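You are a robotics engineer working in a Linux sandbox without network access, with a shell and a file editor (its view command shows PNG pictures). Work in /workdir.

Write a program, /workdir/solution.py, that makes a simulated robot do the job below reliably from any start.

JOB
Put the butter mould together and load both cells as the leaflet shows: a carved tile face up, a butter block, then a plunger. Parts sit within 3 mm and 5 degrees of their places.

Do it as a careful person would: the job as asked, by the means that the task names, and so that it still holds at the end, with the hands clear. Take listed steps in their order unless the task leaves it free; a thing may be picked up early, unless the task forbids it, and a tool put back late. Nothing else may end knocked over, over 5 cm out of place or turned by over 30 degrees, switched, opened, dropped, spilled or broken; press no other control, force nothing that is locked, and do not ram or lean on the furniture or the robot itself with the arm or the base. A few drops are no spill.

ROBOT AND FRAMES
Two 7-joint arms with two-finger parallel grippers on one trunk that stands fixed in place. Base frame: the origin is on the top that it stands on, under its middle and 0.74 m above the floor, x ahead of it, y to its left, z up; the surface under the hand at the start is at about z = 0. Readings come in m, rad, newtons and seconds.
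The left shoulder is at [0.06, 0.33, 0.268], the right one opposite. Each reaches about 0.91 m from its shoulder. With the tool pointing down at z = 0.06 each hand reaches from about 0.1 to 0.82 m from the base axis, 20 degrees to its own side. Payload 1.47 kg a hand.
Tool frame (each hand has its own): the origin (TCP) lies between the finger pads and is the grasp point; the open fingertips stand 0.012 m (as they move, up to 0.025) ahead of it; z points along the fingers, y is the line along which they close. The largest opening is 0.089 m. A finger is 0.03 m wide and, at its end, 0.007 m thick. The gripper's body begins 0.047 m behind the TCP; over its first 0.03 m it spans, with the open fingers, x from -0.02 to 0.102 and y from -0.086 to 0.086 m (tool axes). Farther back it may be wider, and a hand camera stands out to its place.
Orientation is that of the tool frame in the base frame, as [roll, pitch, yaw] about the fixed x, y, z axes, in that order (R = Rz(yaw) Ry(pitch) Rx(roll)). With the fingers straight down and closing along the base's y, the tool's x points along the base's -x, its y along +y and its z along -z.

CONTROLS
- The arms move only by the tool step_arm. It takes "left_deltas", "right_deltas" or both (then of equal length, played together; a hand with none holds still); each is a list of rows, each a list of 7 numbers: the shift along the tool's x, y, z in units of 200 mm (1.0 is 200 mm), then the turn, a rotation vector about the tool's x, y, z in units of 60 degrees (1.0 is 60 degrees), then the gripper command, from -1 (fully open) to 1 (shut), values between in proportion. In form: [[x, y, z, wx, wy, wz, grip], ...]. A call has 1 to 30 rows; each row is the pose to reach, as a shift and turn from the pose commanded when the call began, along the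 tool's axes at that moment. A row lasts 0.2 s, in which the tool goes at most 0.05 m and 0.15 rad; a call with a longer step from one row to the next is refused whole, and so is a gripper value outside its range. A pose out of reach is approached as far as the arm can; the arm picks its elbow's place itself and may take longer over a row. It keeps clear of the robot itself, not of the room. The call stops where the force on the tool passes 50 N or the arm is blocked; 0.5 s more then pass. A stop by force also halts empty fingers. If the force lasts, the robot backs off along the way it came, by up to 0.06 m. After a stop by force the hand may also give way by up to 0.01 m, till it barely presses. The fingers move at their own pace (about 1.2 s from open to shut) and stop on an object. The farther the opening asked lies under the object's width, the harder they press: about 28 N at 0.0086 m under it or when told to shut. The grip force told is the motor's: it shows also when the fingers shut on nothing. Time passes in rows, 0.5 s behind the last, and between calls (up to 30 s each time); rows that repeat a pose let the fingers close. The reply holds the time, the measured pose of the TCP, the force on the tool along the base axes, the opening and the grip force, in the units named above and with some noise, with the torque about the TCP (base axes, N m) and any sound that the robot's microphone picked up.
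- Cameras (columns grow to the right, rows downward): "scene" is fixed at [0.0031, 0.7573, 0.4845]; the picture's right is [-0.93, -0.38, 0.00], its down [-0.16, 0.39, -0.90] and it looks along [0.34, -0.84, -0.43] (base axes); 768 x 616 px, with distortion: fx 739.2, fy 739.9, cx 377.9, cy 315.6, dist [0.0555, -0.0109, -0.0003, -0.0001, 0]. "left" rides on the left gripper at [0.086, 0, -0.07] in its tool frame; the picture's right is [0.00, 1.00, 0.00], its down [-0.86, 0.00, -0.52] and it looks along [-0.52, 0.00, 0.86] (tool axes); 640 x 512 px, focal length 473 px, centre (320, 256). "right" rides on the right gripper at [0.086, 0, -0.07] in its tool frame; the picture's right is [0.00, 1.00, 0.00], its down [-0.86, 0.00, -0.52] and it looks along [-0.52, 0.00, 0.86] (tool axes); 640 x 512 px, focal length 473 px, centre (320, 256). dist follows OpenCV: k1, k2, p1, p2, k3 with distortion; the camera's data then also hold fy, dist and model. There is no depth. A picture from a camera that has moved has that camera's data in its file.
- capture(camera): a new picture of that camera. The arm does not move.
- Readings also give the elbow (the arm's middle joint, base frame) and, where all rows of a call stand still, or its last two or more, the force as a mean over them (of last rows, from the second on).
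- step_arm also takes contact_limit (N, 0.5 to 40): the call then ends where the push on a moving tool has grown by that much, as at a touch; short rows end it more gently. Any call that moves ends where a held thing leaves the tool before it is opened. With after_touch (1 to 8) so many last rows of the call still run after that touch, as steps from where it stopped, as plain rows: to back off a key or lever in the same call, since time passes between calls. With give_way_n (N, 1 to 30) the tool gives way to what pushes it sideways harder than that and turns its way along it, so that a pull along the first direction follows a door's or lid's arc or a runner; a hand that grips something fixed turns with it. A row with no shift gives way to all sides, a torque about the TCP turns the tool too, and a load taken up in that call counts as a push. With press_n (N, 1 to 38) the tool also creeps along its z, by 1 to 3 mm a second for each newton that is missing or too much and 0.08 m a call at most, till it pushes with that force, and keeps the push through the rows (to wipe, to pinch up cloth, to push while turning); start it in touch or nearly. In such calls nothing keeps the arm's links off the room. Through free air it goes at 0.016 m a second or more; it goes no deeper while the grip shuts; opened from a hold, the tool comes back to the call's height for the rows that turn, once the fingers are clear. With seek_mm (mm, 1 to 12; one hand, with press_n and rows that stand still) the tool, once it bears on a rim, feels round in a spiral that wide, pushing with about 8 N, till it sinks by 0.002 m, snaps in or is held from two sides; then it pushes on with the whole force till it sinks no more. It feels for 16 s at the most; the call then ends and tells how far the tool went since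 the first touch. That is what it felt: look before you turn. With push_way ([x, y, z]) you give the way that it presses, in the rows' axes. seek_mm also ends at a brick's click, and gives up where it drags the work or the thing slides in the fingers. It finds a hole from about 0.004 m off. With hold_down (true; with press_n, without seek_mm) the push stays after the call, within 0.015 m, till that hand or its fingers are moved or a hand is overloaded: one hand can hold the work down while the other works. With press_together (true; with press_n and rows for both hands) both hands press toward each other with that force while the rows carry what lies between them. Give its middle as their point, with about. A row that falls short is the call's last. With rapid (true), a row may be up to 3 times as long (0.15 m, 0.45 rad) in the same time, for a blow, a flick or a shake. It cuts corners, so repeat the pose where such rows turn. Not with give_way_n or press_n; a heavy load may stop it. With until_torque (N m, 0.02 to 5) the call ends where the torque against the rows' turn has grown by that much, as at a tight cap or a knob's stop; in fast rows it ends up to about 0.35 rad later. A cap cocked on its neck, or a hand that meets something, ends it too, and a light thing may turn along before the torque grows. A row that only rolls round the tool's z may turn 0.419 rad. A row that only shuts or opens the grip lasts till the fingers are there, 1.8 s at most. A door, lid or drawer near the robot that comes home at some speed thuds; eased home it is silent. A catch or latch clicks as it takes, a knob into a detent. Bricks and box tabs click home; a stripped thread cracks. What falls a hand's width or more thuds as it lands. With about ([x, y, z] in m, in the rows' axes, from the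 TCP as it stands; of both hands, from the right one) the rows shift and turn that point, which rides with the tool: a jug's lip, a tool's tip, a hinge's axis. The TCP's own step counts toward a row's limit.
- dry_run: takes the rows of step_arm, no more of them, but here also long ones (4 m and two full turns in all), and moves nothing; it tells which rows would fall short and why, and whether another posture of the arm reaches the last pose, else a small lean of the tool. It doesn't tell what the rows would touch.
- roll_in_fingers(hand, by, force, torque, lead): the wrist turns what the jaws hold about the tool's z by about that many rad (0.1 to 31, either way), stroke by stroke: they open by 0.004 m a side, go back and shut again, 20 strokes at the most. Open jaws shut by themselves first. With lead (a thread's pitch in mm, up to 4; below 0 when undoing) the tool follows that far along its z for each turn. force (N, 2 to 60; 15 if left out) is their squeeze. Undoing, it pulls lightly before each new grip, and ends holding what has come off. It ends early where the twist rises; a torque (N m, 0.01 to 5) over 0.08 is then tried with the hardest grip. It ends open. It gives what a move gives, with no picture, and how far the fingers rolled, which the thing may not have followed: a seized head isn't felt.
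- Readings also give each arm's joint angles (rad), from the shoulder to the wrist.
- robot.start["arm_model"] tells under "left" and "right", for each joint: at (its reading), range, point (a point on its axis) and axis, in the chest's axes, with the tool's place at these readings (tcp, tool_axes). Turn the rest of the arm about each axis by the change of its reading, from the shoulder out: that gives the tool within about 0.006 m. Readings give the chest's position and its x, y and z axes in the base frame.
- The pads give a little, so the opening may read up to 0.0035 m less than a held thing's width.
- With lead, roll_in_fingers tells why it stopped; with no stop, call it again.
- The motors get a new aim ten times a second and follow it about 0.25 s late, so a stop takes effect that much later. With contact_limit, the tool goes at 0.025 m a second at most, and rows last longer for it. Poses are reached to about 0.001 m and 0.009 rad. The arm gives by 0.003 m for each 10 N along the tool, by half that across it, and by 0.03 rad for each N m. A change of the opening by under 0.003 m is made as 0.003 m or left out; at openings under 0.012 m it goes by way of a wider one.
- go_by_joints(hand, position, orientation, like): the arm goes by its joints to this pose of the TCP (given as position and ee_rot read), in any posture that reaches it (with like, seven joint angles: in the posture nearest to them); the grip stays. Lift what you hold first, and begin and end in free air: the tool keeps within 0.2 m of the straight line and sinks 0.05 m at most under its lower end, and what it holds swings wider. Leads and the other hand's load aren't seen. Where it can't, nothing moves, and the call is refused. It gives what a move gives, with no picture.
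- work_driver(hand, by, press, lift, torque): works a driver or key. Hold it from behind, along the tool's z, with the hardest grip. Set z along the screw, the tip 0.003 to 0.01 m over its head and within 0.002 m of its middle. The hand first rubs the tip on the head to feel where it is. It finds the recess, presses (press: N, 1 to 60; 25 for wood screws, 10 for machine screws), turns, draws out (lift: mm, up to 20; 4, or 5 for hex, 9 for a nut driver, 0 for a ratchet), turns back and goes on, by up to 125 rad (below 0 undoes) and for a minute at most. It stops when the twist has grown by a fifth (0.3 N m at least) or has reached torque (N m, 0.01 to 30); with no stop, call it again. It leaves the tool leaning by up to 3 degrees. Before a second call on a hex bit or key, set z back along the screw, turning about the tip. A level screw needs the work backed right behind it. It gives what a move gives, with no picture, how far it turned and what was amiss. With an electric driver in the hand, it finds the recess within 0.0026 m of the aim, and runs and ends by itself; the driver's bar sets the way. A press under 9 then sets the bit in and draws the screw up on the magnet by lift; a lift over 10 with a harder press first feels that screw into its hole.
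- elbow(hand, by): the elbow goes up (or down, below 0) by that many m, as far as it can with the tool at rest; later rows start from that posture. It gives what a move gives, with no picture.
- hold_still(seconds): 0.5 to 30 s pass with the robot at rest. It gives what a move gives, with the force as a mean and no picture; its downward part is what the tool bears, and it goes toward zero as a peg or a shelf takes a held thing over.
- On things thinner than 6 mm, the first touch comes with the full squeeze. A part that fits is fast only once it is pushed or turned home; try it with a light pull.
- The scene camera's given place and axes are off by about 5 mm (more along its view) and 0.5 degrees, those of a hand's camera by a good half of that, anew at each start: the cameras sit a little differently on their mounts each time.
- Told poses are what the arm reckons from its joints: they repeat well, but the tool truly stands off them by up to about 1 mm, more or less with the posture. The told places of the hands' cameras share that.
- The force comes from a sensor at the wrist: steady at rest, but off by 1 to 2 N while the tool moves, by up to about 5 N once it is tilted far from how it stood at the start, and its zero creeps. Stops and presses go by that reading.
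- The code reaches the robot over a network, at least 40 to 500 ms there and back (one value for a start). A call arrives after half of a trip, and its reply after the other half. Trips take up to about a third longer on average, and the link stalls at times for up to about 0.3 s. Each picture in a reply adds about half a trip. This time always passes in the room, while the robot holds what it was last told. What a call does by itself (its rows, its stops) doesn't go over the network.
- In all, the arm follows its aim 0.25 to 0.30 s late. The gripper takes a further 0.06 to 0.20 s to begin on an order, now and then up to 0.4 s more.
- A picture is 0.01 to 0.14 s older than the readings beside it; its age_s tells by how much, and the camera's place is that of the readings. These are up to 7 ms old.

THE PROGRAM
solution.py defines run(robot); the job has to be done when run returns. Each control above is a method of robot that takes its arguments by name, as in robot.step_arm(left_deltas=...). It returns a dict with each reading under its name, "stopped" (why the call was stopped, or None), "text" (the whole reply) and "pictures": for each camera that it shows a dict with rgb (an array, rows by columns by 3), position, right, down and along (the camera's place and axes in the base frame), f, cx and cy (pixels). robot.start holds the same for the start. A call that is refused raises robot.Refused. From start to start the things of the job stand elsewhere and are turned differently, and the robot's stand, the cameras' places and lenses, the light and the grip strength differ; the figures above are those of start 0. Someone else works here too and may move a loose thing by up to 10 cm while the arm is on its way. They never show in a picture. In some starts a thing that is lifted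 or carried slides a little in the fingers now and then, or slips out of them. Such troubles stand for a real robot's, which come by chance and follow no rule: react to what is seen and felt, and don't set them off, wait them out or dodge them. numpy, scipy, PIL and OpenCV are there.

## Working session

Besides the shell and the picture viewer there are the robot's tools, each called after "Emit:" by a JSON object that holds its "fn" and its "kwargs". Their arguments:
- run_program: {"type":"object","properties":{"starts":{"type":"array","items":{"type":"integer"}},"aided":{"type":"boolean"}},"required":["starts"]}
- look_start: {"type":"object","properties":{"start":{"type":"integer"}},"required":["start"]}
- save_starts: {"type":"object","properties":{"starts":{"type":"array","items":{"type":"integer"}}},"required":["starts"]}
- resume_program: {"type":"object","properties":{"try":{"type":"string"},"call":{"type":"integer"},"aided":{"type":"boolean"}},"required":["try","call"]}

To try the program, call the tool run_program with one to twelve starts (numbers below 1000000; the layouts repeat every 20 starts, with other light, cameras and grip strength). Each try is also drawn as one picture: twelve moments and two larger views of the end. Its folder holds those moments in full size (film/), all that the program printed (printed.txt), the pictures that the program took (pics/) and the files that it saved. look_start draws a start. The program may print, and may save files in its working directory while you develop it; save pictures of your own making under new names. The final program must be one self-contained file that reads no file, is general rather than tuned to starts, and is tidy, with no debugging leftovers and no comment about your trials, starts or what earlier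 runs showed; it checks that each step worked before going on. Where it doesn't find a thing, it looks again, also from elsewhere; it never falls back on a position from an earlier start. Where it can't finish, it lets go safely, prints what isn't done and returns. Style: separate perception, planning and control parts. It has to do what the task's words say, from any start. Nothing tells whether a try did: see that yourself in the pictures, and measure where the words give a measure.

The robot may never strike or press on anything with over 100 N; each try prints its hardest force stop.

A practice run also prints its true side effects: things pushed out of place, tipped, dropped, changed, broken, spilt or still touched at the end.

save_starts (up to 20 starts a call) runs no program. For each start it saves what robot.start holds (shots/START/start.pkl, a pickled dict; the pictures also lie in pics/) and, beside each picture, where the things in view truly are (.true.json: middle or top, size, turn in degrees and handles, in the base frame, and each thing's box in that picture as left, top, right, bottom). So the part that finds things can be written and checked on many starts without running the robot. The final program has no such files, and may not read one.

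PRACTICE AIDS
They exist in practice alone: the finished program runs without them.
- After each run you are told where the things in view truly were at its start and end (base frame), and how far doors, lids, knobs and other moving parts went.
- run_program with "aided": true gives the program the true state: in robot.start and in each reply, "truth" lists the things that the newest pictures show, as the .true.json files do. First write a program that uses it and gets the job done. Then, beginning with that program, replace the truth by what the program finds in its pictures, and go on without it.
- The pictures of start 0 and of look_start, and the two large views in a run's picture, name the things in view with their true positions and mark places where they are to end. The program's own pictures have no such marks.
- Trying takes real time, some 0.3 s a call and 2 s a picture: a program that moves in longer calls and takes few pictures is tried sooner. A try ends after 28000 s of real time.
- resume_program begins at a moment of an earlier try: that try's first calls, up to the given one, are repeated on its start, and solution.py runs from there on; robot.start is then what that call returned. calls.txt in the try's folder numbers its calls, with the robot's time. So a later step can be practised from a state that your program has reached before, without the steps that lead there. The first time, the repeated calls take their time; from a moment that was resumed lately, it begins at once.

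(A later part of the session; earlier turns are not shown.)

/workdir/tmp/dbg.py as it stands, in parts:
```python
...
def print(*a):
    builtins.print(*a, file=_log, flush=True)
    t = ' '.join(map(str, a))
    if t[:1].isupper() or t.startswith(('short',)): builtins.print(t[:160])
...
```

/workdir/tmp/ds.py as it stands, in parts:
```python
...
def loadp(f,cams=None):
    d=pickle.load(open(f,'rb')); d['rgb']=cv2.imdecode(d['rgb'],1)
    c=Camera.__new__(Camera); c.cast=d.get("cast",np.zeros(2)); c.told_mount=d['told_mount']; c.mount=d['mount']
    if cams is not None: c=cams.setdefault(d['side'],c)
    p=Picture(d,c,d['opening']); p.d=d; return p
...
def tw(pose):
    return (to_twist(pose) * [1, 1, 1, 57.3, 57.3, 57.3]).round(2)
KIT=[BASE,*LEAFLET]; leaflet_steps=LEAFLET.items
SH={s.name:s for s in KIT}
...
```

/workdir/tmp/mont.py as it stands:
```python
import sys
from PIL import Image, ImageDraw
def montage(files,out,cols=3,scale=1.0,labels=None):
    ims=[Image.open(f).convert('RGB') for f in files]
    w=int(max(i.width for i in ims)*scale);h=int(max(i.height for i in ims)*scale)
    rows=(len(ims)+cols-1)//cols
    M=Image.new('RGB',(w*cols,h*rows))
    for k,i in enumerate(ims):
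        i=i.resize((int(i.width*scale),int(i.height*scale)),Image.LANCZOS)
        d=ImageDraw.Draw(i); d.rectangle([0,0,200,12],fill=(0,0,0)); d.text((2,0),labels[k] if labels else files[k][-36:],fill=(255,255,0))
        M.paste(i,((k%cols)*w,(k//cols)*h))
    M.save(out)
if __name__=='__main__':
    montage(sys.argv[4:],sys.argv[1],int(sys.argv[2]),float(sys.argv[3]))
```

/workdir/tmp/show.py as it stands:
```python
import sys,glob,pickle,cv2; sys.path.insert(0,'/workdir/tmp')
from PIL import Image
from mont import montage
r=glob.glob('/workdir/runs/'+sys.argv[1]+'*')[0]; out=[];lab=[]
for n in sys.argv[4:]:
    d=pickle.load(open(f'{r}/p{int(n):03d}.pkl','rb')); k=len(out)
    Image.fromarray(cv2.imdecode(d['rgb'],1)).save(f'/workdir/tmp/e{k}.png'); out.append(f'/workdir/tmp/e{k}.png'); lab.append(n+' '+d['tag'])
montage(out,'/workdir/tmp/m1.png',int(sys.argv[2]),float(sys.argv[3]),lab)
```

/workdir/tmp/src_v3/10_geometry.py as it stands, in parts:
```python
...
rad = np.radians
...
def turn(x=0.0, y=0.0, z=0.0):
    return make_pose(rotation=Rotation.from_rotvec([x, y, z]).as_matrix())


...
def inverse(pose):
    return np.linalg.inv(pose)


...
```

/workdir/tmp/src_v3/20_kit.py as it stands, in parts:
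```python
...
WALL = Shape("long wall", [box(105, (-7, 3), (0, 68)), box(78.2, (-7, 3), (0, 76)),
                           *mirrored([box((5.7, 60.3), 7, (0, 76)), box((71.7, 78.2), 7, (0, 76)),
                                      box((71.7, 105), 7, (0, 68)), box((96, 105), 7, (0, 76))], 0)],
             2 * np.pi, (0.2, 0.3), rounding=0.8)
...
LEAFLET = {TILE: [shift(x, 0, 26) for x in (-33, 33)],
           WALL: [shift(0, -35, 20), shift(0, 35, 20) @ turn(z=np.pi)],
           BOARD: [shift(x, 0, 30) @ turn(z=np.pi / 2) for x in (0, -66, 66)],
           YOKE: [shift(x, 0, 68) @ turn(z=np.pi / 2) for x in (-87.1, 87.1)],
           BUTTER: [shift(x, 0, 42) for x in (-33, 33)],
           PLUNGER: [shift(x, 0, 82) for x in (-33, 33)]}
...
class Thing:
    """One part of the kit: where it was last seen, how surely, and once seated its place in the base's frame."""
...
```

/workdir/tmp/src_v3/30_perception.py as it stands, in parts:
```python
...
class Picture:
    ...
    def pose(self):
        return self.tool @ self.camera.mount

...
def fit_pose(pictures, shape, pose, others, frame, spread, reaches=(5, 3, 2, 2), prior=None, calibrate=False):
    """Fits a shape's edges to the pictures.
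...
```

View /workdir/tmp/m1.png

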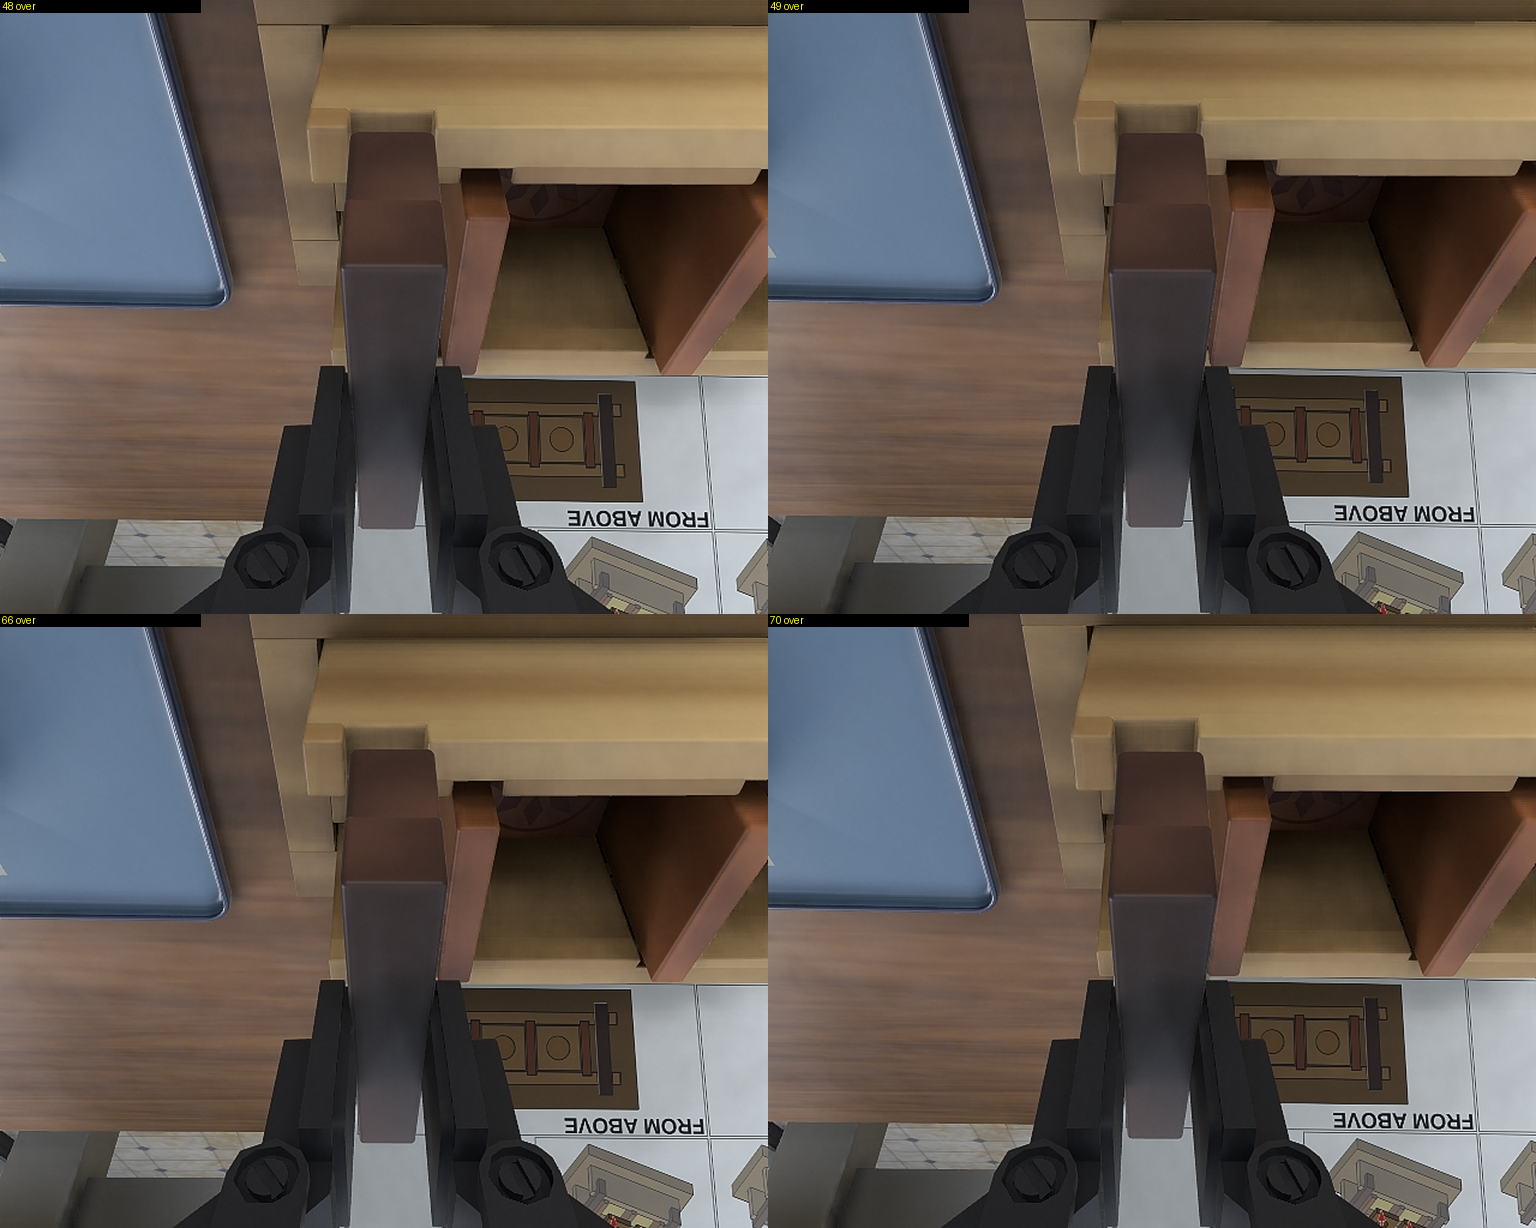

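```bash
cd /workdir && cat > tmp/t25.py <<'E'
import sys; sys.path.insert(0,'/workdir/tmp')
from ds import *
run=sys.argv[1]; SH={s.name:s for s in KIT}
for n in sys.argv[2:]:
    p=loadp(f'/workdir/runs/{run}/p{int(n):03d}.pkl'); d=p.d
    T=[Thing(SH[nm],pose) for nm,pose,seated in d['things'] if seated or nm=='base']
    base=T[0]; ex=[Thing(SH[d['load'][0]],p.tool@d['load'][1])] if d['load'] else []
    out=[]
    for w in [t for t in T if t.shape is WALL]:
        prior=base.pose@min(LEAFLET[WALL],key=lambda pl:np.linalg.norm((base.pose@pl-w.pose)[:3,3]))
        fits=[fit_pose([p],WALL,prior@turn(x=rad(r)),[t for t in T if t is not w]+ex,prior,[0.9,0.4,0.3,rad(2),rad(0.03),rad(0.2)],(5,3,2,2),prior) for r in (0,1.5,3,4.5,-1.5)]
        f=max(fits,key=lambda f:f.support); out.append(f'{tw(inverse(prior)@f.pose)} {f.support:.2f} ({fits[0].support:.2f}) {f.count}')
    print(n,d['tag'],d['load'] and d['load'][0],' | '.join(out))
E
python3 tmp/t25.py 032_start229 $(seq 28 50) 66 70 71 74 75; grep -n "^long\|^cross\|down to\|sought" runs/032_start229/log.txt | sed -n 3,22p | cut -c1-130
```

```text
28 check None [ 0.99  0.31 -0.3  -0.1   0.01  0.01] 0.97 (0.97) 125
29 hover None [-0.  0. -0. -0. -0. -0.] 0.00 (0.00) 0
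30 down None [-0.  0. -0. -0. -0. -0.] 0.00 (0.00) 0
31 over long wall [ 0.88  0.19 -0.18 -0.46 -0.   -0.05] 0.87 (0.87) 144
32 over long wall [ 0.89  0.07  0.24 -0.18 -0.   -0.01] 0.87 (0.87) 142
33 check None [ 0.91  0.01 -0.09 -0.16  0.    0.02] 0.95 (0.95) 177 | [-1.34 -0.03 -0.28 -0.   -0.01  0.08] 0.98 (0.98) 126
34 hover None [ 0.  0.  0. -0. -0.  0.] 0.00 (0.00) 0 | [-0.15 -0.04 -0.    0.23 -0.    0.02] 0.90 (0.90) 10
35 down None [ 0.  0.  0. -0. -0.  0.] 0.00 (0.00) 0 | [-0.  0.  0.  0.  0.  0.] 0.00 (0.00) 0
36 over cross board [ 0.14 -0.08 -0.14 -0.26 -0.01 -0.07] 0.97 (0.97) 204 | [-0.32 -0.17 -0.14  0.07  0.    0.03] 0.99 (0.99) 147
37 check None [-0.03 -0.19  0.22  0.06 -0.01 -0.07] 0.99 (0.98) 204 | [ 0.1  -0.04  0.1  -0.18  0.01  0.01] 0.99 (0.99) 115
38 hover None [ 0.  0. -0.  0. -0. -0.] 0.00 (0.00) 0 | [-0.  0. -0. -0. -0. -0.] 0.00 (0.00) 0
39 down None [ 0.  0. -0.  0. -0. -0.] 0.00 (0.00) 0 | [-0.  0. -0. -0. -0. -0.] 0.00 (0.00) 0
40 over cross board [-0.02 -0.08  0.04  0.05 -0.01 -0.13] 0.99 (0.99) 136 | [-0.02  0.06  0.02  0.01  0.   -0.01] 0.97 (0.97) 98
41 check None [ 0.25  0.06  0.09 -0.2  -0.   -0.11] 0.99 (0.99) 107 | [-0.05  0.06 -0.05  0.31  0.    0.01] 0.99 (0.99) 90
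42 hover None [ 0.  0.  0. -0.  0.  0.] 0.00 (0.00) 0 | [0. 0. 0. 0. 0. 0.] 0.00 (0.00) 0
43 down None [ 0.  0.  0. -0.  0.  0.] 0.00 (0.00) 0 | [0. 0. 0. 0. 0. 0.] 0.00 (0.00) 0
44 over cross board [-0.53  0.13 -0.06 -0.31  0.    0.11] 0.94 (0.94) 95 | [ 0.73 -0.06 -0.08  0.37 -0.    0.11] 0.99 (0.98) 90
45 check None [-0.09 -0.17  0.09  0.2  -0.01  0.04] 0.96 (0.96) 120 | [ 0.13 -0.14  0.05  5.25  0.   -0.05] 0.95 (0.19) 94
46 hover None [ 0. -0.  0. -0.  0.  0.] 0.00 (0.00) 0 | [ 0.  0.  0.  0. -0.  0.] 0.00 (0.00) 0
47 down None [ 0. -0.  0. -0.  0.  0.] 0.00 (0.00) 0 | [ 0.  0.  0.  0. -0.  0.] 0.00 (0.00) 0
48 over yoke [ 0.04 -0.08  0.08  0.47 -0.    0.  ] 0.99 (0.99) 55 | [-0.24 -0.15 -0.16  4.99  0.   -0.03] 0.96 (0.46) 66
49 over yoke [-0.    0.01  0.09 -0.02 -0.    0.  ] 0.98 (0.98) 71 | [-0.04 -0.18 -0.04  5.46  0.   -0.09] 0.96 (0.29) 68
50 over yoke [-0.08 -0.03 -0.11  0.03 -0.   -0.02] 0.97 (0.97) 71 | [ 0.33 -0.17  0.01  5.9   0.   -0.07] 0.97 (0.21) 68
66 over yoke [ 0.12 -0.16 -0.09  0.26 -0.    0.01] 1.00 (1.00) 70 | [ 0.18 -0.13  0.01  5.25  0.   -0.04] 0.94 (0.24) 67
70 over yoke [ 0.37  0.02 -0.03 -0.35 -0.   -0.02] 0.99 (0.99) 56 | [-0.24 -0.1   0.04  4.57  0.   -0.04] 0.95 (0.22) 66
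71 check None [ 0.13  0.11 -0.02 -0.06 -0.01 -0.07] 0.98 (0.98) 101 | [ 0.07 -0.01 -0.04  0.14  0.   -0.15] 0.99 (0.99) 60
74 over yoke [ 0.23  0.    0.04 -0.27 -0.   -0.02] 0.96 (0.96) 63 | [ 0.38 -0.07 -0.13  0.1  -0.   -0.  ] 1.00 (1.00) 60
75 check None [-1.39  0.02  0.01 -0.19  0.    0.2 ] 0.98 (0.98) 81 | [ 1.68 -0.08  0.08  0.33  0.    0.08] 0.98 (0.98) 74
31:long wall left at 63.3 picture 24 cost 0.2 lean 0 wrist 93 r 256 width 14 True
39:   down to [ 0.48 -0.05 -0.64 -0.06 -0.12  0.03] [0.  0.4 0.5] [0.05, 0.08, 0.0]
42:long wall left at 145.3 picture 28 cost 0.3 lean 0 wrist 93 r 306 width 14 True
50:   down to [-0.28  0.59  6.79  0.52 -0.13  0.04] [ 1.5 -0.8 -1.9] [-0.07, -0.04, 0.0]
56:   down to [-0.52  1.14 -0.43  0.14  0.17  0.02] [ 2.1 -0.8  0.3] [0.14, -0.04, 0.01]
59:cross board left at 201.3 picture 33 cost 1.7 lean 12 wrist 218 r 203 width 10 True
69:   down to [-0.87 -0.1  -0.44 -0.02  0.22  0.16] [ 1.6 -0.5  0.2] [-0.04, -0.05, 0.02]
72:cross board left at 235.8 picture 37 cost 1.6 lean 12 wrist 205 r 177 width 10 True
82:   down to [-1.61 -0.54 -1.02 -0.12 -0.1   0.37] [ 1.4 -0.6  0.4] [-0.02, -0.07, -0.01]
85:cross board left at 274.3 picture 41 cost 2.0 lean 18 wrist 189 r 161 width 10 True
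95:   down to [-1.71  0.35 -0.28  0.1   0.65  0.12] [ 3.6 -1.  -0.6] [0.0, -0.19, 0.06]
108:   down to [-0.72  0.26 18.    0.08  0.03 -0.1 ] [ 0.6 -0.2 -0.4] [0.03, 0.05, 0.01]
116:   down to [-0.34  0.11 16.04 -0.22 -0.24  0.04] [ 0.6 -0.2 -0.4] [0.05, 0.04, 0.02]
124:   down to [-0.74 -0.09 17.7   0.16  0.21 -0.  ] [ 0.7  0.  -0.1] [0.05, 0.05, 0.01]
132:   down to [-0.16 -0.15 16.98 -0.24 -0.07  0.08] [ 0.6 -0.1 -0.3] [0.04, 0.05, 0.01]
140:   down to [ 0.37  0.26 17.27 -0.14 -0.06 -0.02] [ 0.5 -0.2 -0.3] [0.03, 0.05, 0.01]
148:   down to [ 0.44  0.32 17.02  0.4  -0.11  0.03] [ 1.1 -0.3 -0.6] [0.04, 0.01, 0.0]
156:   down to [-0.7   0.55 16.65  0.03 -0.01 -0.25] [ 0.8  0.  -0.3] [0.03, 0.05, 0.0]
164:   down to [ 0.03  0.18 18.59  0.13 -0.02 -0.2 ] [ 0.7 -0.1  0.1] [0.06, 0.1, 0.02]
172:   down to [-0.75 -1.34 19.33 -0.09  0.4   0.11] [ 0.7 -0.2  0.1] [0.06, 0.1, 0.02]
```

```bash
cd /workdir && python3 tmp/t25.py 032_start227 44 47 48 49 50 51 65 66 | cut -c1-170; python3 tmp/t25.py 032_start223 53 56 60 63 64 65 66 80 81| cut -c1-170; grep -v "^   \(fallen?\|check\|stopped\)" runs/032_start227/log.txt | cut -c1-170 | awk '/^yoke/{c++} c>=1' | head -30; python3 - <<'E'
import glob,re
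for f in sorted(glob.glob('/workdir/runs/02[68]*/log.txt')+glob.glob('/workdir/runs/03[02]*/log.txt')):
    out=[];cur=None
    for l in open(f):
        if re.match(r'(yoke|butter|cross|long|plunger|carved).* at ',l):
            cur=[] if l.startswith('yoke') else None
            if cur is not None: out.append((re.search(r'lean (-?\d+)',l).group(1),cur))
        if cur is not None and 'down to' in l: cur.append(round(float(l.split('[')[1].split()[2])))
    print(f[14:26],' '.join(f'L{a}:'+','.join(map(str,b)) for a,b in out)[:150])
E
```

```text
44 check None [ 0.29  0.09  0.19 -0.4   0.   -0.16] 0.95 (0.95) 87 | [-0.24  0.04  0.33 -0.05 -0.   -0.04] 0.91 (0.90) 117
47 over yoke [-0.25  0.11  0.11 -0.2   0.   -0.09] 0.97 (0.97) 61 | [ 0.12 -0.05  0.09 -0.47  0.   -0.  ] 0.82 (0.82) 55
48 over yoke [ 0.    0.09  0.09 -0.17 -0.    0.16] 0.98 (0.98) 60 | [ 0.   -0.02  0.03 -0.4   0.    0.03] 1.00 (1.00) 37
49 over yoke [-0.12  0.08  0.1  -0.19 -0.    0.15] 0.95 (0.95) 60 | [ 0.   -0.01  0.01 -0.19  0.    0.05] 1.00 (1.00) 37
50 over yoke [-0.04  0.13  0.23 -0.3  -0.    0.03] 0.95 (0.95) 57 | [ 0.   -0.02  0.02  0.3   0.    0.03] 1.00 (1.00) 37
51 over yoke [-0.28  0.08  0.04 -0.17 -0.    0.1 ] 1.00 (1.00) 60 | [-0.03 -0.02  0.02 -0.32  0.    0.03] 1.00 (1.00) 38
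65 over yoke [-0.1   0.09 -0.04 -0.24 -0.    0.07] 0.95 (0.95) 60 | [ 0.   -0.05  0.06 -0.38  0.    0.  ] 1.00 (1.00) 37
66 over yoke [ 0.18  0.07  0.09 -0.18 -0.    0.11] 0.98 (0.98) 60 | [ 0.   -0.06  0.07 -0.3   0.    0.01] 1.00 (1.00) 37
53 check None [ 0.4   0.05  0.1   0.25 -0.    0.02] 0.97 (0.97) 95 | [-0.1  -0.07  0.03  0.21  0.    0.1 ] 0.96 (0.96) 98
56 over yoke [ 0.35  0.11  0.09 -0.23 -0.   -0.05] 1.00 (1.00) 59 | [-0.5  -0.08  0.06  0.59 -0.   -0.01] 1.00 (1.00) 49
60 view None [-0.81  0.35 -0.39 -0.32  0.    0.04] 0.90 (0.89) 173 | [ 0.82 -0.59 -0.23  0.19  0.    0.03] 0.93 (0.93) 162
63 over yoke [ 0.56 -0.01  0.04  0.56  0.   -0.11] 0.97 (0.97) 61 | [-0.09  0.02  0.03 -0.06 -0.   -0.01] 0.88 (0.88) 62
64 over yoke [-0.01  0.02  0.08  0.27  0.    0.05] 0.99 (0.99) 61 | [ 0.26 -0.03  0.05 -0.12  0.    0.01] 0.93 (0.93) 57
65 over yoke [-0.05  0.05 -0.06 -0.02  0.    0.03] 0.98 (0.98) 59 | [ 0.27  0.02  0.08  0.01  0.   -0.03] 0.91 (0.91) 58
66 over yoke [-0.42  0.01 -0.02  0.07 -0.    0.02] 1.00 (1.00) 59 | [-0.   -0.02  0.02 -0.03 -0.   -0.03] 0.96 (0.96) 39
80 over yoke [ 0.36 -0.03  0.12  0.12 -0.    0.01] 1.00 (0.98) 62 | [-0.01 -0.04  0.02  0.03 -0.   -0.02] 0.87 (0.87) 60
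81 over yoke [-0.03  0.02 -0.05  0.05  0.   -0.01] 0.97 (0.97) 60 | [ 0.01  0.04  0.08 -0.19 -0.   -0.04] 0.89 (0.89) 55
yoke left at 356.0 picture 44 cost 1.9 lean 18 wrist 197 r 164 width 16 True
   hover [-0.97  0.85 -0.62 -0.    0.   -0.1 ] [1.0] 72
   down [-0.34  0.44  0.41 -0.    0.   -0.03] [0.96] 72
   shut 16.0 25.7 [-0.1 -0.2  0.1] [ 0.88  0.61  0.49 -0.44 -0.21 -0.  ] [-0.59, -0.524, 0.609, 2.991, 0.44, 0.967, -0.117]
   held tight [ 0.23 -0.59 -1.34  0.02 -0.15  0.27] 0.92 0.92 50 *
   base [ 0.04 -0.1  -0.1   0.   -0.   -0.34] 0.78 231
   wall [-0.08  0.22  0.08 -0.18 -0.    0.12] 0.97 65
   wall [-0.    0.05 -0.01 -0.13  0.    0.03] 1.0 38
   settled 6 1.01
   down to [ 0.96 -0.56  8.36 -0.06  0.05 -0.2 ] [-0.4 -0.3  0.1] [0.03, -0.04, -0.03]
   held tight [-0.33 -0.07  0.08  0.01 -0.05  0.04] 0.9 0.91 50 *
   held wide  [-0.54 -0.07  0.3   0.02 -0.2   0.01] 0.9 0.9 50 
   base [ 0.15 -0.22 -0.08  0.   -0.01 -0.04] 0.81 232
   wall [-0.09  0.26  0.08 -0.21 -0.    0.17] 0.98 65
   wall [-0.    0.01  0.   -0.07  0.    0.02] 1.0 37
   settled 0 0.72
   down to [ 0.23 -0.13  8.27 -0.06  0.1  -0.2 ] [ 0.2 -0.7 -0.1] [0.07, 0.01, -0.01]
   held tight [-1.   -0.03 -0.04  0.02  0.29 -0.05] 0.94 0.94 48 *
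   held wide  [-1.21 -0.02  0.06  0.02  0.36 -0.07] 0.94 0.94 48 
   base [-0.07 -0.12 -0.03 -0.    0.    0.02] 0.8 230
   wall [-0.06  0.23  0.07 -0.18 -0.    0.14] 0.96 64
   wall [-0.    0.01 -0.   -0.04  0.    0.04] 0.97 37
   settled 1 0.39
   down to [ 0.03 -0.14 18.81 -0.14 -0.19  0.02] [-0.3 -0.4  0.1] [0.1, -0.05, -0.04]
   held tight [ 0.1  -0.05 -0.37  0.   -0.21 -0.1 ] 0.98 0.98 48 *
   held wide  [-0.29  0.01  0.2   0.01 -0.7  -0.06] 0.98 0.98 48 
   base [0.08 0.2  0.22 0.   0.   0.03] 0.83 231
   wall [-0.14  0.22  0.06 -0.17 -0.    0.09] 0.95 65
   wall [-0.    0.02 -0.   -0.05  0.    0.04] 1.0 37
   settled 0 0.93
026_start121 
026_start122 L0:4 L0:4
026_start123 L0:-2 L-6:3
026_start124 L-12:5 L-12:6
026_start125 L-12:5 L-6:4
026_start126 L-6:1 L0:-1
026_start128 L0:4 L0:-1
026_start130 L0:3 L0:5
026_start131 L-18:6 L-12:6,5
026_start133 L-6:6,6 L-6:6
026_start136 L0:-1 L0:2
026_start138 L0:5 L0:6
028_start121 L12:7,7,26,6,6,26,7,26,9,6 L12: L5:28,6,6,5
028_start142 
028_start147 
028_start149 
028_start153 L6:6 L12:6,5
028_start157 
030_start160 L6: L1:3 L12:7,7,26,8,6,6,7,26,8,7,7 L12:6,7,8,8,7,6,7,25,8,7,6 L12:8,7,6
030_start162 
030_start163 L0:5 L0:4
030_start164 L12: L12:7,7,19,6,6,6,6,19,6,6,7 L12:6
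030_start165 L12:5 L6:5
030_start166 L0:5 L0:5
030_start168 L0:3 L0: L2: L5: L4:1
030_start170 L0: L3:3 L12:3
030_start172 L18:5 L18: L2:4
030_start174 L0: L0: L0:0 L0:4
030_start175 
030_start178 L6: L0:18,18,17,17,20,23,17,17,16,25,26 L0:20,26,26,18,19,23,25,25,19,18,19 L6:20,26,26,19,26,19,19,19,19,19,26 L6:22,26,27,25,26,27,27,26,19,26,28 L6
032_start220 L12:5 L12:6,6
032_start221 L12:5 L12:5
032_start222 L0:-4 L0:4
032_start223 L0:9,5 L6:7,7,7,8,7,6,8,20,10,7,6 L0:8,6,8,8,6,5
032_start224 L12:5 L12:5
032_start226 L6:5 L0:6,5
032_start227 L18:8,8,19,26,8,8,8,20,26,8,8 L18:7,7,8,26,8,7,20,20,25,7,8 L18:8,7,21,7,8,7,7,20,8,7,8 L18:7,7,20,26,7,19,20,20,26,4 L18:7,21,20,20,8,8,8,20,15,6,20 
032_start228 L0:-4 L0:-4
032_start229 L18:18,16,18,17,17,17,17,19,19,19,18 L18:18,17,18,17,17,5 L12:6
032_start232 L12:6,5 L18:6,7,7,7,6,6
032_start233 L6:7,7,5 L6:6,7,7,7,6
032_start235 L0:6,6,6,6,6,6 L0:6
```

```bash
cd /workdir && python3 tmp/show.py 032_start227 2 1.2 44 47 48 49
```

```text
(no output)
```

View /workdir/tmp/m1.png

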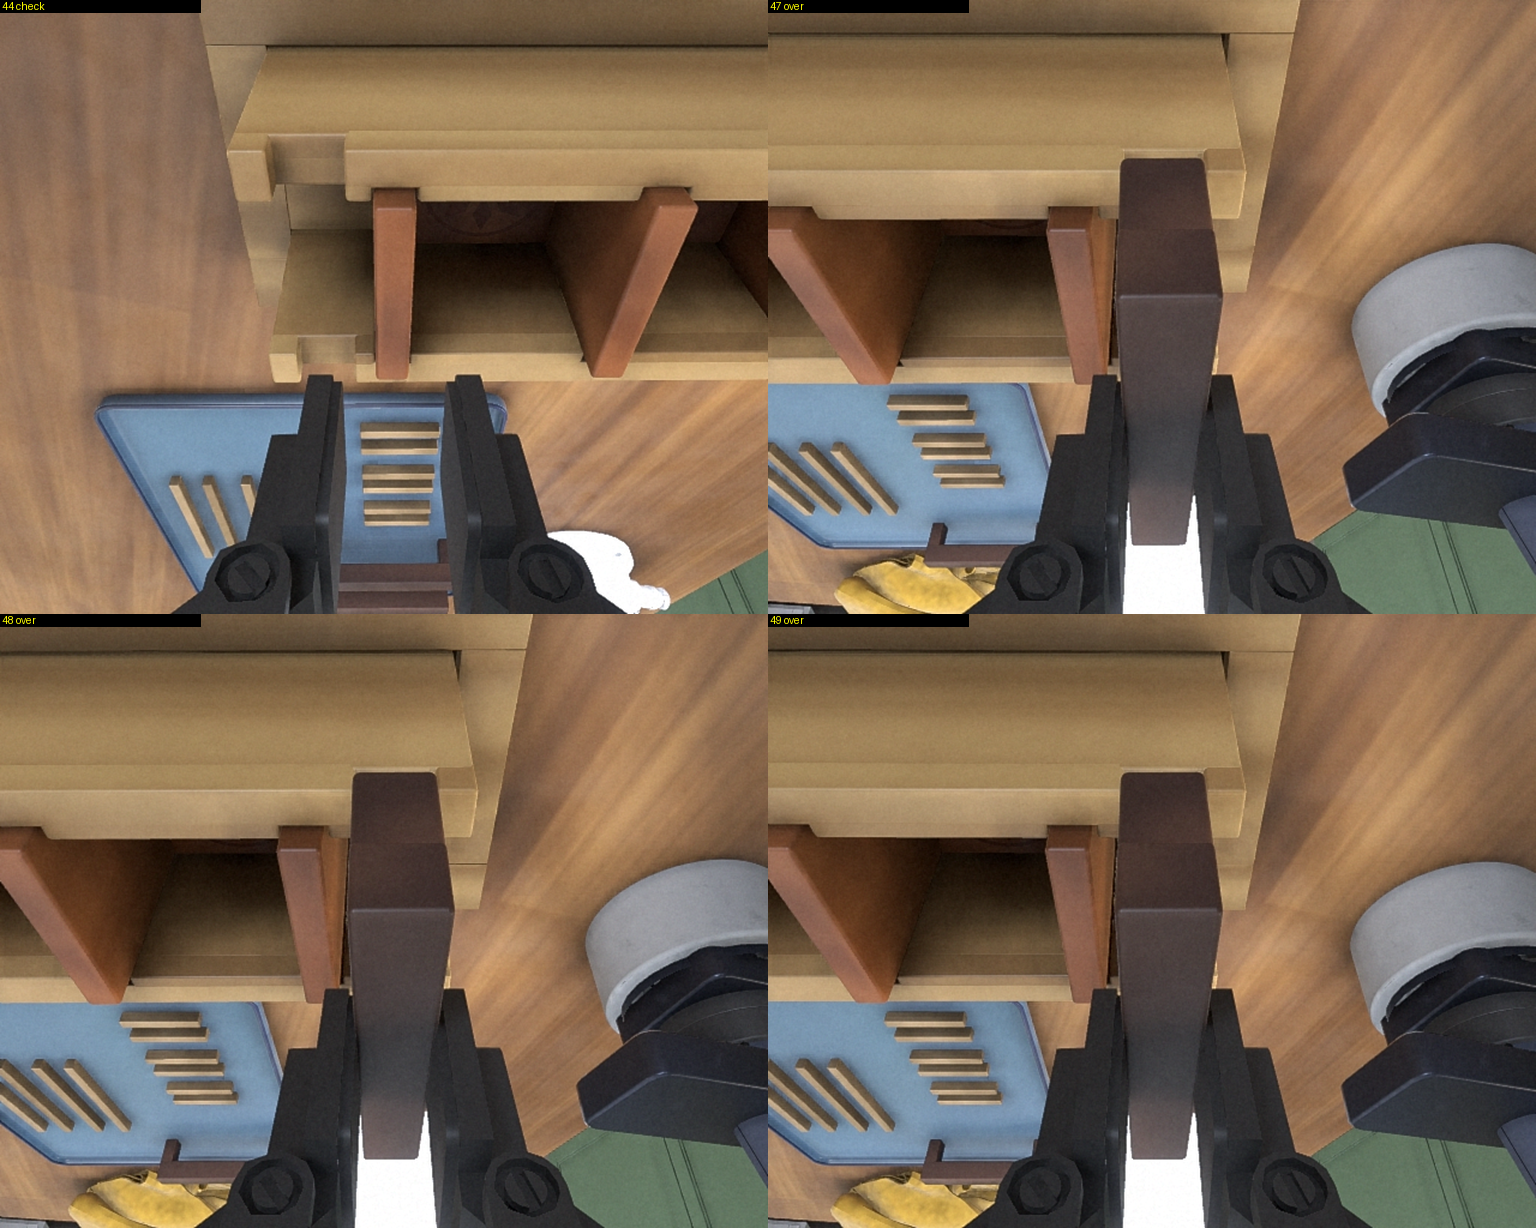

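```bash
cd /workdir; ls; ls runs | tail -8; wc -l src/*; cat tmp/build.sh
```

```text
data
pics
runs
shots
solution.py
src
start0
tmp
032_start224
032_start226
032_start227
032_start228
032_start229
032_start232
032_start233
032_start235
  115 src/10_geometry.py
  134 src/20_kit.py
  564 src/30_perception.py
  255 src/40_planning.py
  203 src/50_control.py
  488 src/60_job.py
 1759 total
#!/bin/bash
cd /workdir; cat src/[0-9]*.py "$@" > solution.py; python3 -c "import ast;ast.parse(open('solution.py').read())"; wc -l solution.py
```

```bash
cd /workdir; cat src/10_geometry.py src/20_kit.py
```

```text
"""Assembles the butter mould in the leaflet's order and loads both of its cells.

Sections: geometry, the kit, perception, planning, control, the job.
Lengths are in mm, angles in rad, poses are 4 x 4 matrices in the base frame.
"""
import functools
import itertools

import cv2
import numpy as np
from scipy import ndimage, optimize
from scipy.spatial.transform import Rotation

rad = np.radians
UP = np.array([0.0, 0.0, 1.0])


# ------------------------------------------------------------------ geometry

def make_pose(position=(0, 0, 0), rotation=None):
    pose = np.eye(4)
    pose[:3, 3] = position
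    if rotation is not None:
        pose[:3, :3] = rotation
    return pose


def shift(x=0.0, y=0.0, z=0.0):
    return make_pose((x, y, z))


def turn(x=0.0, y=0.0, z=0.0):
    return make_pose(rotation=Rotation.from_rotvec([x, y, z]).as_matrix())


def from_twist(twist):
    return shift(*twist[:3]) @ turn(*twist[3:])


def to_twist(pose):
    return np.r_[pose[:3, 3], Rotation.from_matrix(pose[:3, :3]).as_rotvec()]


def inverse(pose):
    return np.linalg.inv(pose)


def apply(pose, points):
    return points @ pose[:3, :3].T + pose[:3, 3]


def wrap(angle, period=2 * np.pi):
    return (angle + period / 2) % period - period / 2


def yaw_of(pose):
    return np.arctan2(pose[1, 0], pose[0, 0])


def tilt_of(pose):
    return np.arccos(np.clip(pose[2, 2], -1, 1))


def box(x, y, z):
    """Low and high corner of a box; a single number stands for a span about zero."""
    spans = [sorted(s) if np.ndim(s) else (-s, s) for s in (x, y, z)]
    return np.array(spans, float).T


def rays_hit(origin, points, boxes, margin):
    """Tells for each point whether a box, grown by the margin, lies between it and the origin."""
    way = (origin - points)[:, None, :]
    way = np.where(np.abs(way) < 1e-9, 1e-9, way)
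    a = (boxes[:, 0] - margin - points[:, None, :]) / way
    b = (boxes[:, 1] + margin - points[:, None, :]) / way
    enter, leave = np.minimum(a, b).max(2), np.maximum(a, b).min(2)
    return ((enter < leave) & (leave > 0) & (enter < 1)).any(1)


def outer_edges(boxes):
    """The convex edges of a union of boxes: both end points and the normals of both faces."""
    cuts = [np.unique(boxes[:, :, k]) for k in range(3)]
    middles = np.stack(np.meshgrid(*[(c[1:] + c[:-1]) / 2 for c in cuts], indexing="ij"), -1)
    inside = (middles[..., None, :] > boxes[:, 0]) & (middles[..., None, :] < boxes[:, 1])
    filled = np.pad(inside.all(-1).any(-1), 1).astype(int)
    edges = []
    for k in range(3):
        i, j = [a for a in range(3) if a != k]
        cells = filled.transpose(i, j, k)
        around = {(-1, -1): cells[:-1, :-1], (1, -1): cells[1:, :-1],
                  (-1, 1): cells[:-1, 1:], (1, 1): cells[1:, 1:]}
        alone = sum(around.values()) == 1
        for (di, dj), solid in around.items():
            convex = solid * alone
            for a, b in zip(*np.nonzero(convex.any(2))):
                for run_ends in np.flatnonzero(np.diff(convex[a, b])).reshape(-1, 2):
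                    ends = np.zeros((2, 3))
                    ends[:, i], ends[:, j], ends[:, k] = cuts[i][a], cuts[j][b], cuts[k][run_ends]
                    edges.append((*ends, -np.eye(3)[[i, j]] * [[di], [dj]]))
    return edges


def box_distance(points, boxes):
    """Signed distance from each point to the nearest of the boxes."""
    outside = np.maximum(boxes[:, 0] - points[:, None], points[:, None] - boxes[:, 1])
    return (np.linalg.norm(np.maximum(outside, 0), axis=2) + np.minimum(outside.max(2), 0)).min(1)


def fill_boxes(boxes, spacing):
    """A grid of points through each of the boxes, corners included."""
    grids = []
    for low, high in boxes:
        lines = [np.linspace(a, b, int(np.ceil((b - a) / spacing)) + 1) for a, b in zip(low, high)]
        grids.append(np.stack(np.meshgrid(*lines), -1).reshape(-1, 3))
    return np.vstack(grids)


# ------------------------------------------------------------------- the kit

class Shape:
    """A part as boxes about the middle of its underside, with short pieces of its edges."""

    def __init__(self, name, boxes, symmetry, colour, rounding=0.5, knob=(), spacing=4.0):
        self.name, self.symmetry, self.colour = name, symmetry, np.array(colour)
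        self.rounding, self.reversible = rounding, len(boxes) + len(knob) == 1
        self.boxes = np.array(list(boxes) + list(knob))
        self.low, self.high = self.boxes[:, 0].min(0), self.boxes[:, 1].max(0)
        self.centre = (self.low + self.high) / 2
        self.body = fill_boxes(self.boxes, 8.0)
        pieces = []
        for edge, (a, b, faces) in enumerate(outer_edges(np.array(boxes))):
            length = np.linalg.norm(b - a)
            way, usable = (b - a) / length, length - 2 * (0.3 + rounding)
            count = max(1, round(usable / spacing))
            pieces += [((a + b) / 2 + way * usable * ((k + 0.5) / count - 0.5), way * usable / count / 2, faces, edge)
                       for k in range(count)]
        self.points, self.spans, self.faces, self.edge_of = map(np.array, zip(*pieces))
        self.inner = fill_boxes(np.array(boxes) + [[2.0], [-2.0]], 6.0)
        self.radius = np.linalg.norm(self.high - self.low) / 2

    def outline(self, eye, index):
        """Where rounded edge pieces show from the eye, and which of them lie between two faces in sight."""
        points, faces = self.points[index], self.faces[index]
        first, second = np.einsum("nfk,nk->fn", faces, eye - points)
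        crease = (first > 0) & (second > 0)
        angle = np.where(crease, np.pi / 4, np.arctan2(np.abs(first), np.abs(second)))
        inward = np.c_[1 - np.cos(angle), 1 - np.sin(angle)]
        return points - self.rounding * np.einsum("nf,nfk->nk", inward, faces), crease

    def turned_over(self, pose):
        return pose @ shift(z=self.high[2]) @ turn(x=np.pi)

    def rests(self):
        """The ways in which the part may lie or lean, each with its middle over the origin and its foot at 0."""
        rolls = np.arange(0, 2 * np.pi if self.symmetry > np.pi else np.pi + 0.1, rad(15))
        turns = [turn(x=roll) for roll in rolls]
        if self.symmetry > np.pi / 2:
            turns += [turn(y=rad(pitch)) @ turn(x=rad(roll)) for roll in (90, -90) for pitch in (-30, -15, 15, 30)]
        if self.symmetry == np.pi:
            turns += [turn(y=rad(pitch)) @ turn(x=np.pi / 2) for pitch in (-75, -60, -45, 45, 60, 75, 90)]
            turns += [turn(y=rad(pitch)) for pitch in range(15, 180, 15)]
        poses = [rotation @ shift(*-self.centre) for rotation in turns]
        return [shift(z=-apply(pose, self.body)[:, 2].min()) @ pose for pose in poses]


def mirrored(boxes, axis):
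    boxes = np.array(boxes)
    other = boxes.copy()
    other[:, :, axis] = -boxes[:, ::-1, axis]
    return [*boxes, *other]


BASE = Shape("base", [box(125, 70, (0, 20)), box(106, 27.5, (0, 26)), box(5.8, 27.5, (0, 30)),
                      *mirrored([box(125, (42.5, 70), (0, 30))], 1),
                      *mirrored([box((106, 125), 70, (0, 30)), box((60.2, 106), 27.5, (0, 30))], 0)],
             np.pi, (0.2, 0.3), rounding=0.0, spacing=5.0)
WALL = Shape("long wall", [box(105, (-7, 3), (0, 68)), box(78.2, (-7, 3), (0, 76)),
                           *mirrored([box((5.7, 60.3), 7, (0, 76)), box((71.7, 78.2), 7, (0, 76)),
                                      box((71.7, 105), 7, (0, 68)), box((96, 105), 7, (0, 76))], 0)],
             2 * np.pi, (0.2, 0.3), rounding=0.8)
BOARD = Shape("cross board", [box(31, 5, (0, 74))], np.pi, (0.41, 0.29), rounding=1.0)
YOKE = Shape("yoke", [box(53.5, 8, (20, 36)), *mirrored([box((43.2, 53.5), 8, (0, 36))], 0)],
             np.pi, (0.18, 0.04), rounding=1.0)
TILE = Shape("carved tile", [box(26, 26, (0, 16))], np.pi / 2, (0.38, 0.15), rounding=1.0)
BUTTER = Shape("butter block", [box(25, 25, (0, 40))], np.pi / 2, (0.13, 0.59), rounding=3.0)
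PLUNGER = Shape("plunger", [box(26, 26, (0, 12))], np.pi / 2, (0.22, 0.28), rounding=1.0,
                knob=[box(9, 9, (12, 35)), box(14, 14, (35, 52))])
TRAY_FLOOR, TRAY_RAILS = 4.0, 13.0

# The leaflet's steps in order: each kind of part with its places in the frame of the base.
LEAFLET = {TILE: [shift(x, 0, 26) for x in (-33, 33)],
           WALL: [shift(0, -35, 20), shift(0, 35, 20) @ turn(z=np.pi)],
           BOARD: [shift(x, 0, 30) @ turn(z=np.pi / 2) for x in (0, -66, 66)],
           YOKE: [shift(x, 0, 68) @ turn(z=np.pi / 2) for x in (-87.1, 87.1)],
           BUTTER: [shift(x, 0, 42) for x in (-33, 33)],
           PLUNGER: [shift(x, 0, 82) for x in (-33, 33)]}


def lookalikes(shape, pose):
    """The poses that only fine detail tells apart: a wall has its grooves on one side, its notches on top."""
    if shape is not WALL:
        return [pose]
    return [way @ turn(z=angle) for way in (pose, shape.turned_over(pose)) for angle in (0, np.pi)]


def misplacement(shape, pose, place):
    """Distance of a part's middle from its place, and its least turn against it."""
    errors = [inverse(place @ turn(z=angle)) @ pose for angle in np.arange(0, 2 * np.pi - 0.1, shape.symmetry)]
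    return (np.linalg.norm(apply(pose, shape.centre) - apply(place, shape.centre)),
            min(np.linalg.norm(to_twist(error)[3:]) for error in errors))


def is_placed(shape, pose, place, tolerance=3.0):
    distance, angle = misplacement(shape, pose, place)
    return distance < tolerance and angle < rad(5)


class Thing:
    """One part of the kit: where it was last seen, how surely, and once seated its place in the base's frame."""

    def __init__(self, shape, pose, place=None, score=0.8):
        self.shape, self.pose, self.place, self.score = shape, pose, place, score

    @property
    def centre(self):
        return apply(self.pose, self.shape.centre)

    @property
    def body(self):
        return apply(self.pose, self.shape.body)

    @property
    def upright(self):
        return tilt_of(self.pose) < rad(3)


FULL_OPENING = 88.7


def fingertip_reach(opening):
    """How far the fingertips stand ahead of the TCP; they swing on 55 mm links."""
    return np.sqrt(55.0 ** 2 - (opening / 2 - 8.9) ** 2) - 30.0


def finger_boxes(opening):
    tip, inner = fingertip_reach(opening), opening / 2
    return np.array(mirrored([box(15.5, (inner, inner + 7), (tip - 17, tip)),
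                              box(15.5, (inner, inner + 12), (tip - 40, tip - 17)),
                              box(18, (inner, inner + 20), (tip - 55, tip - 40))], 1))
```

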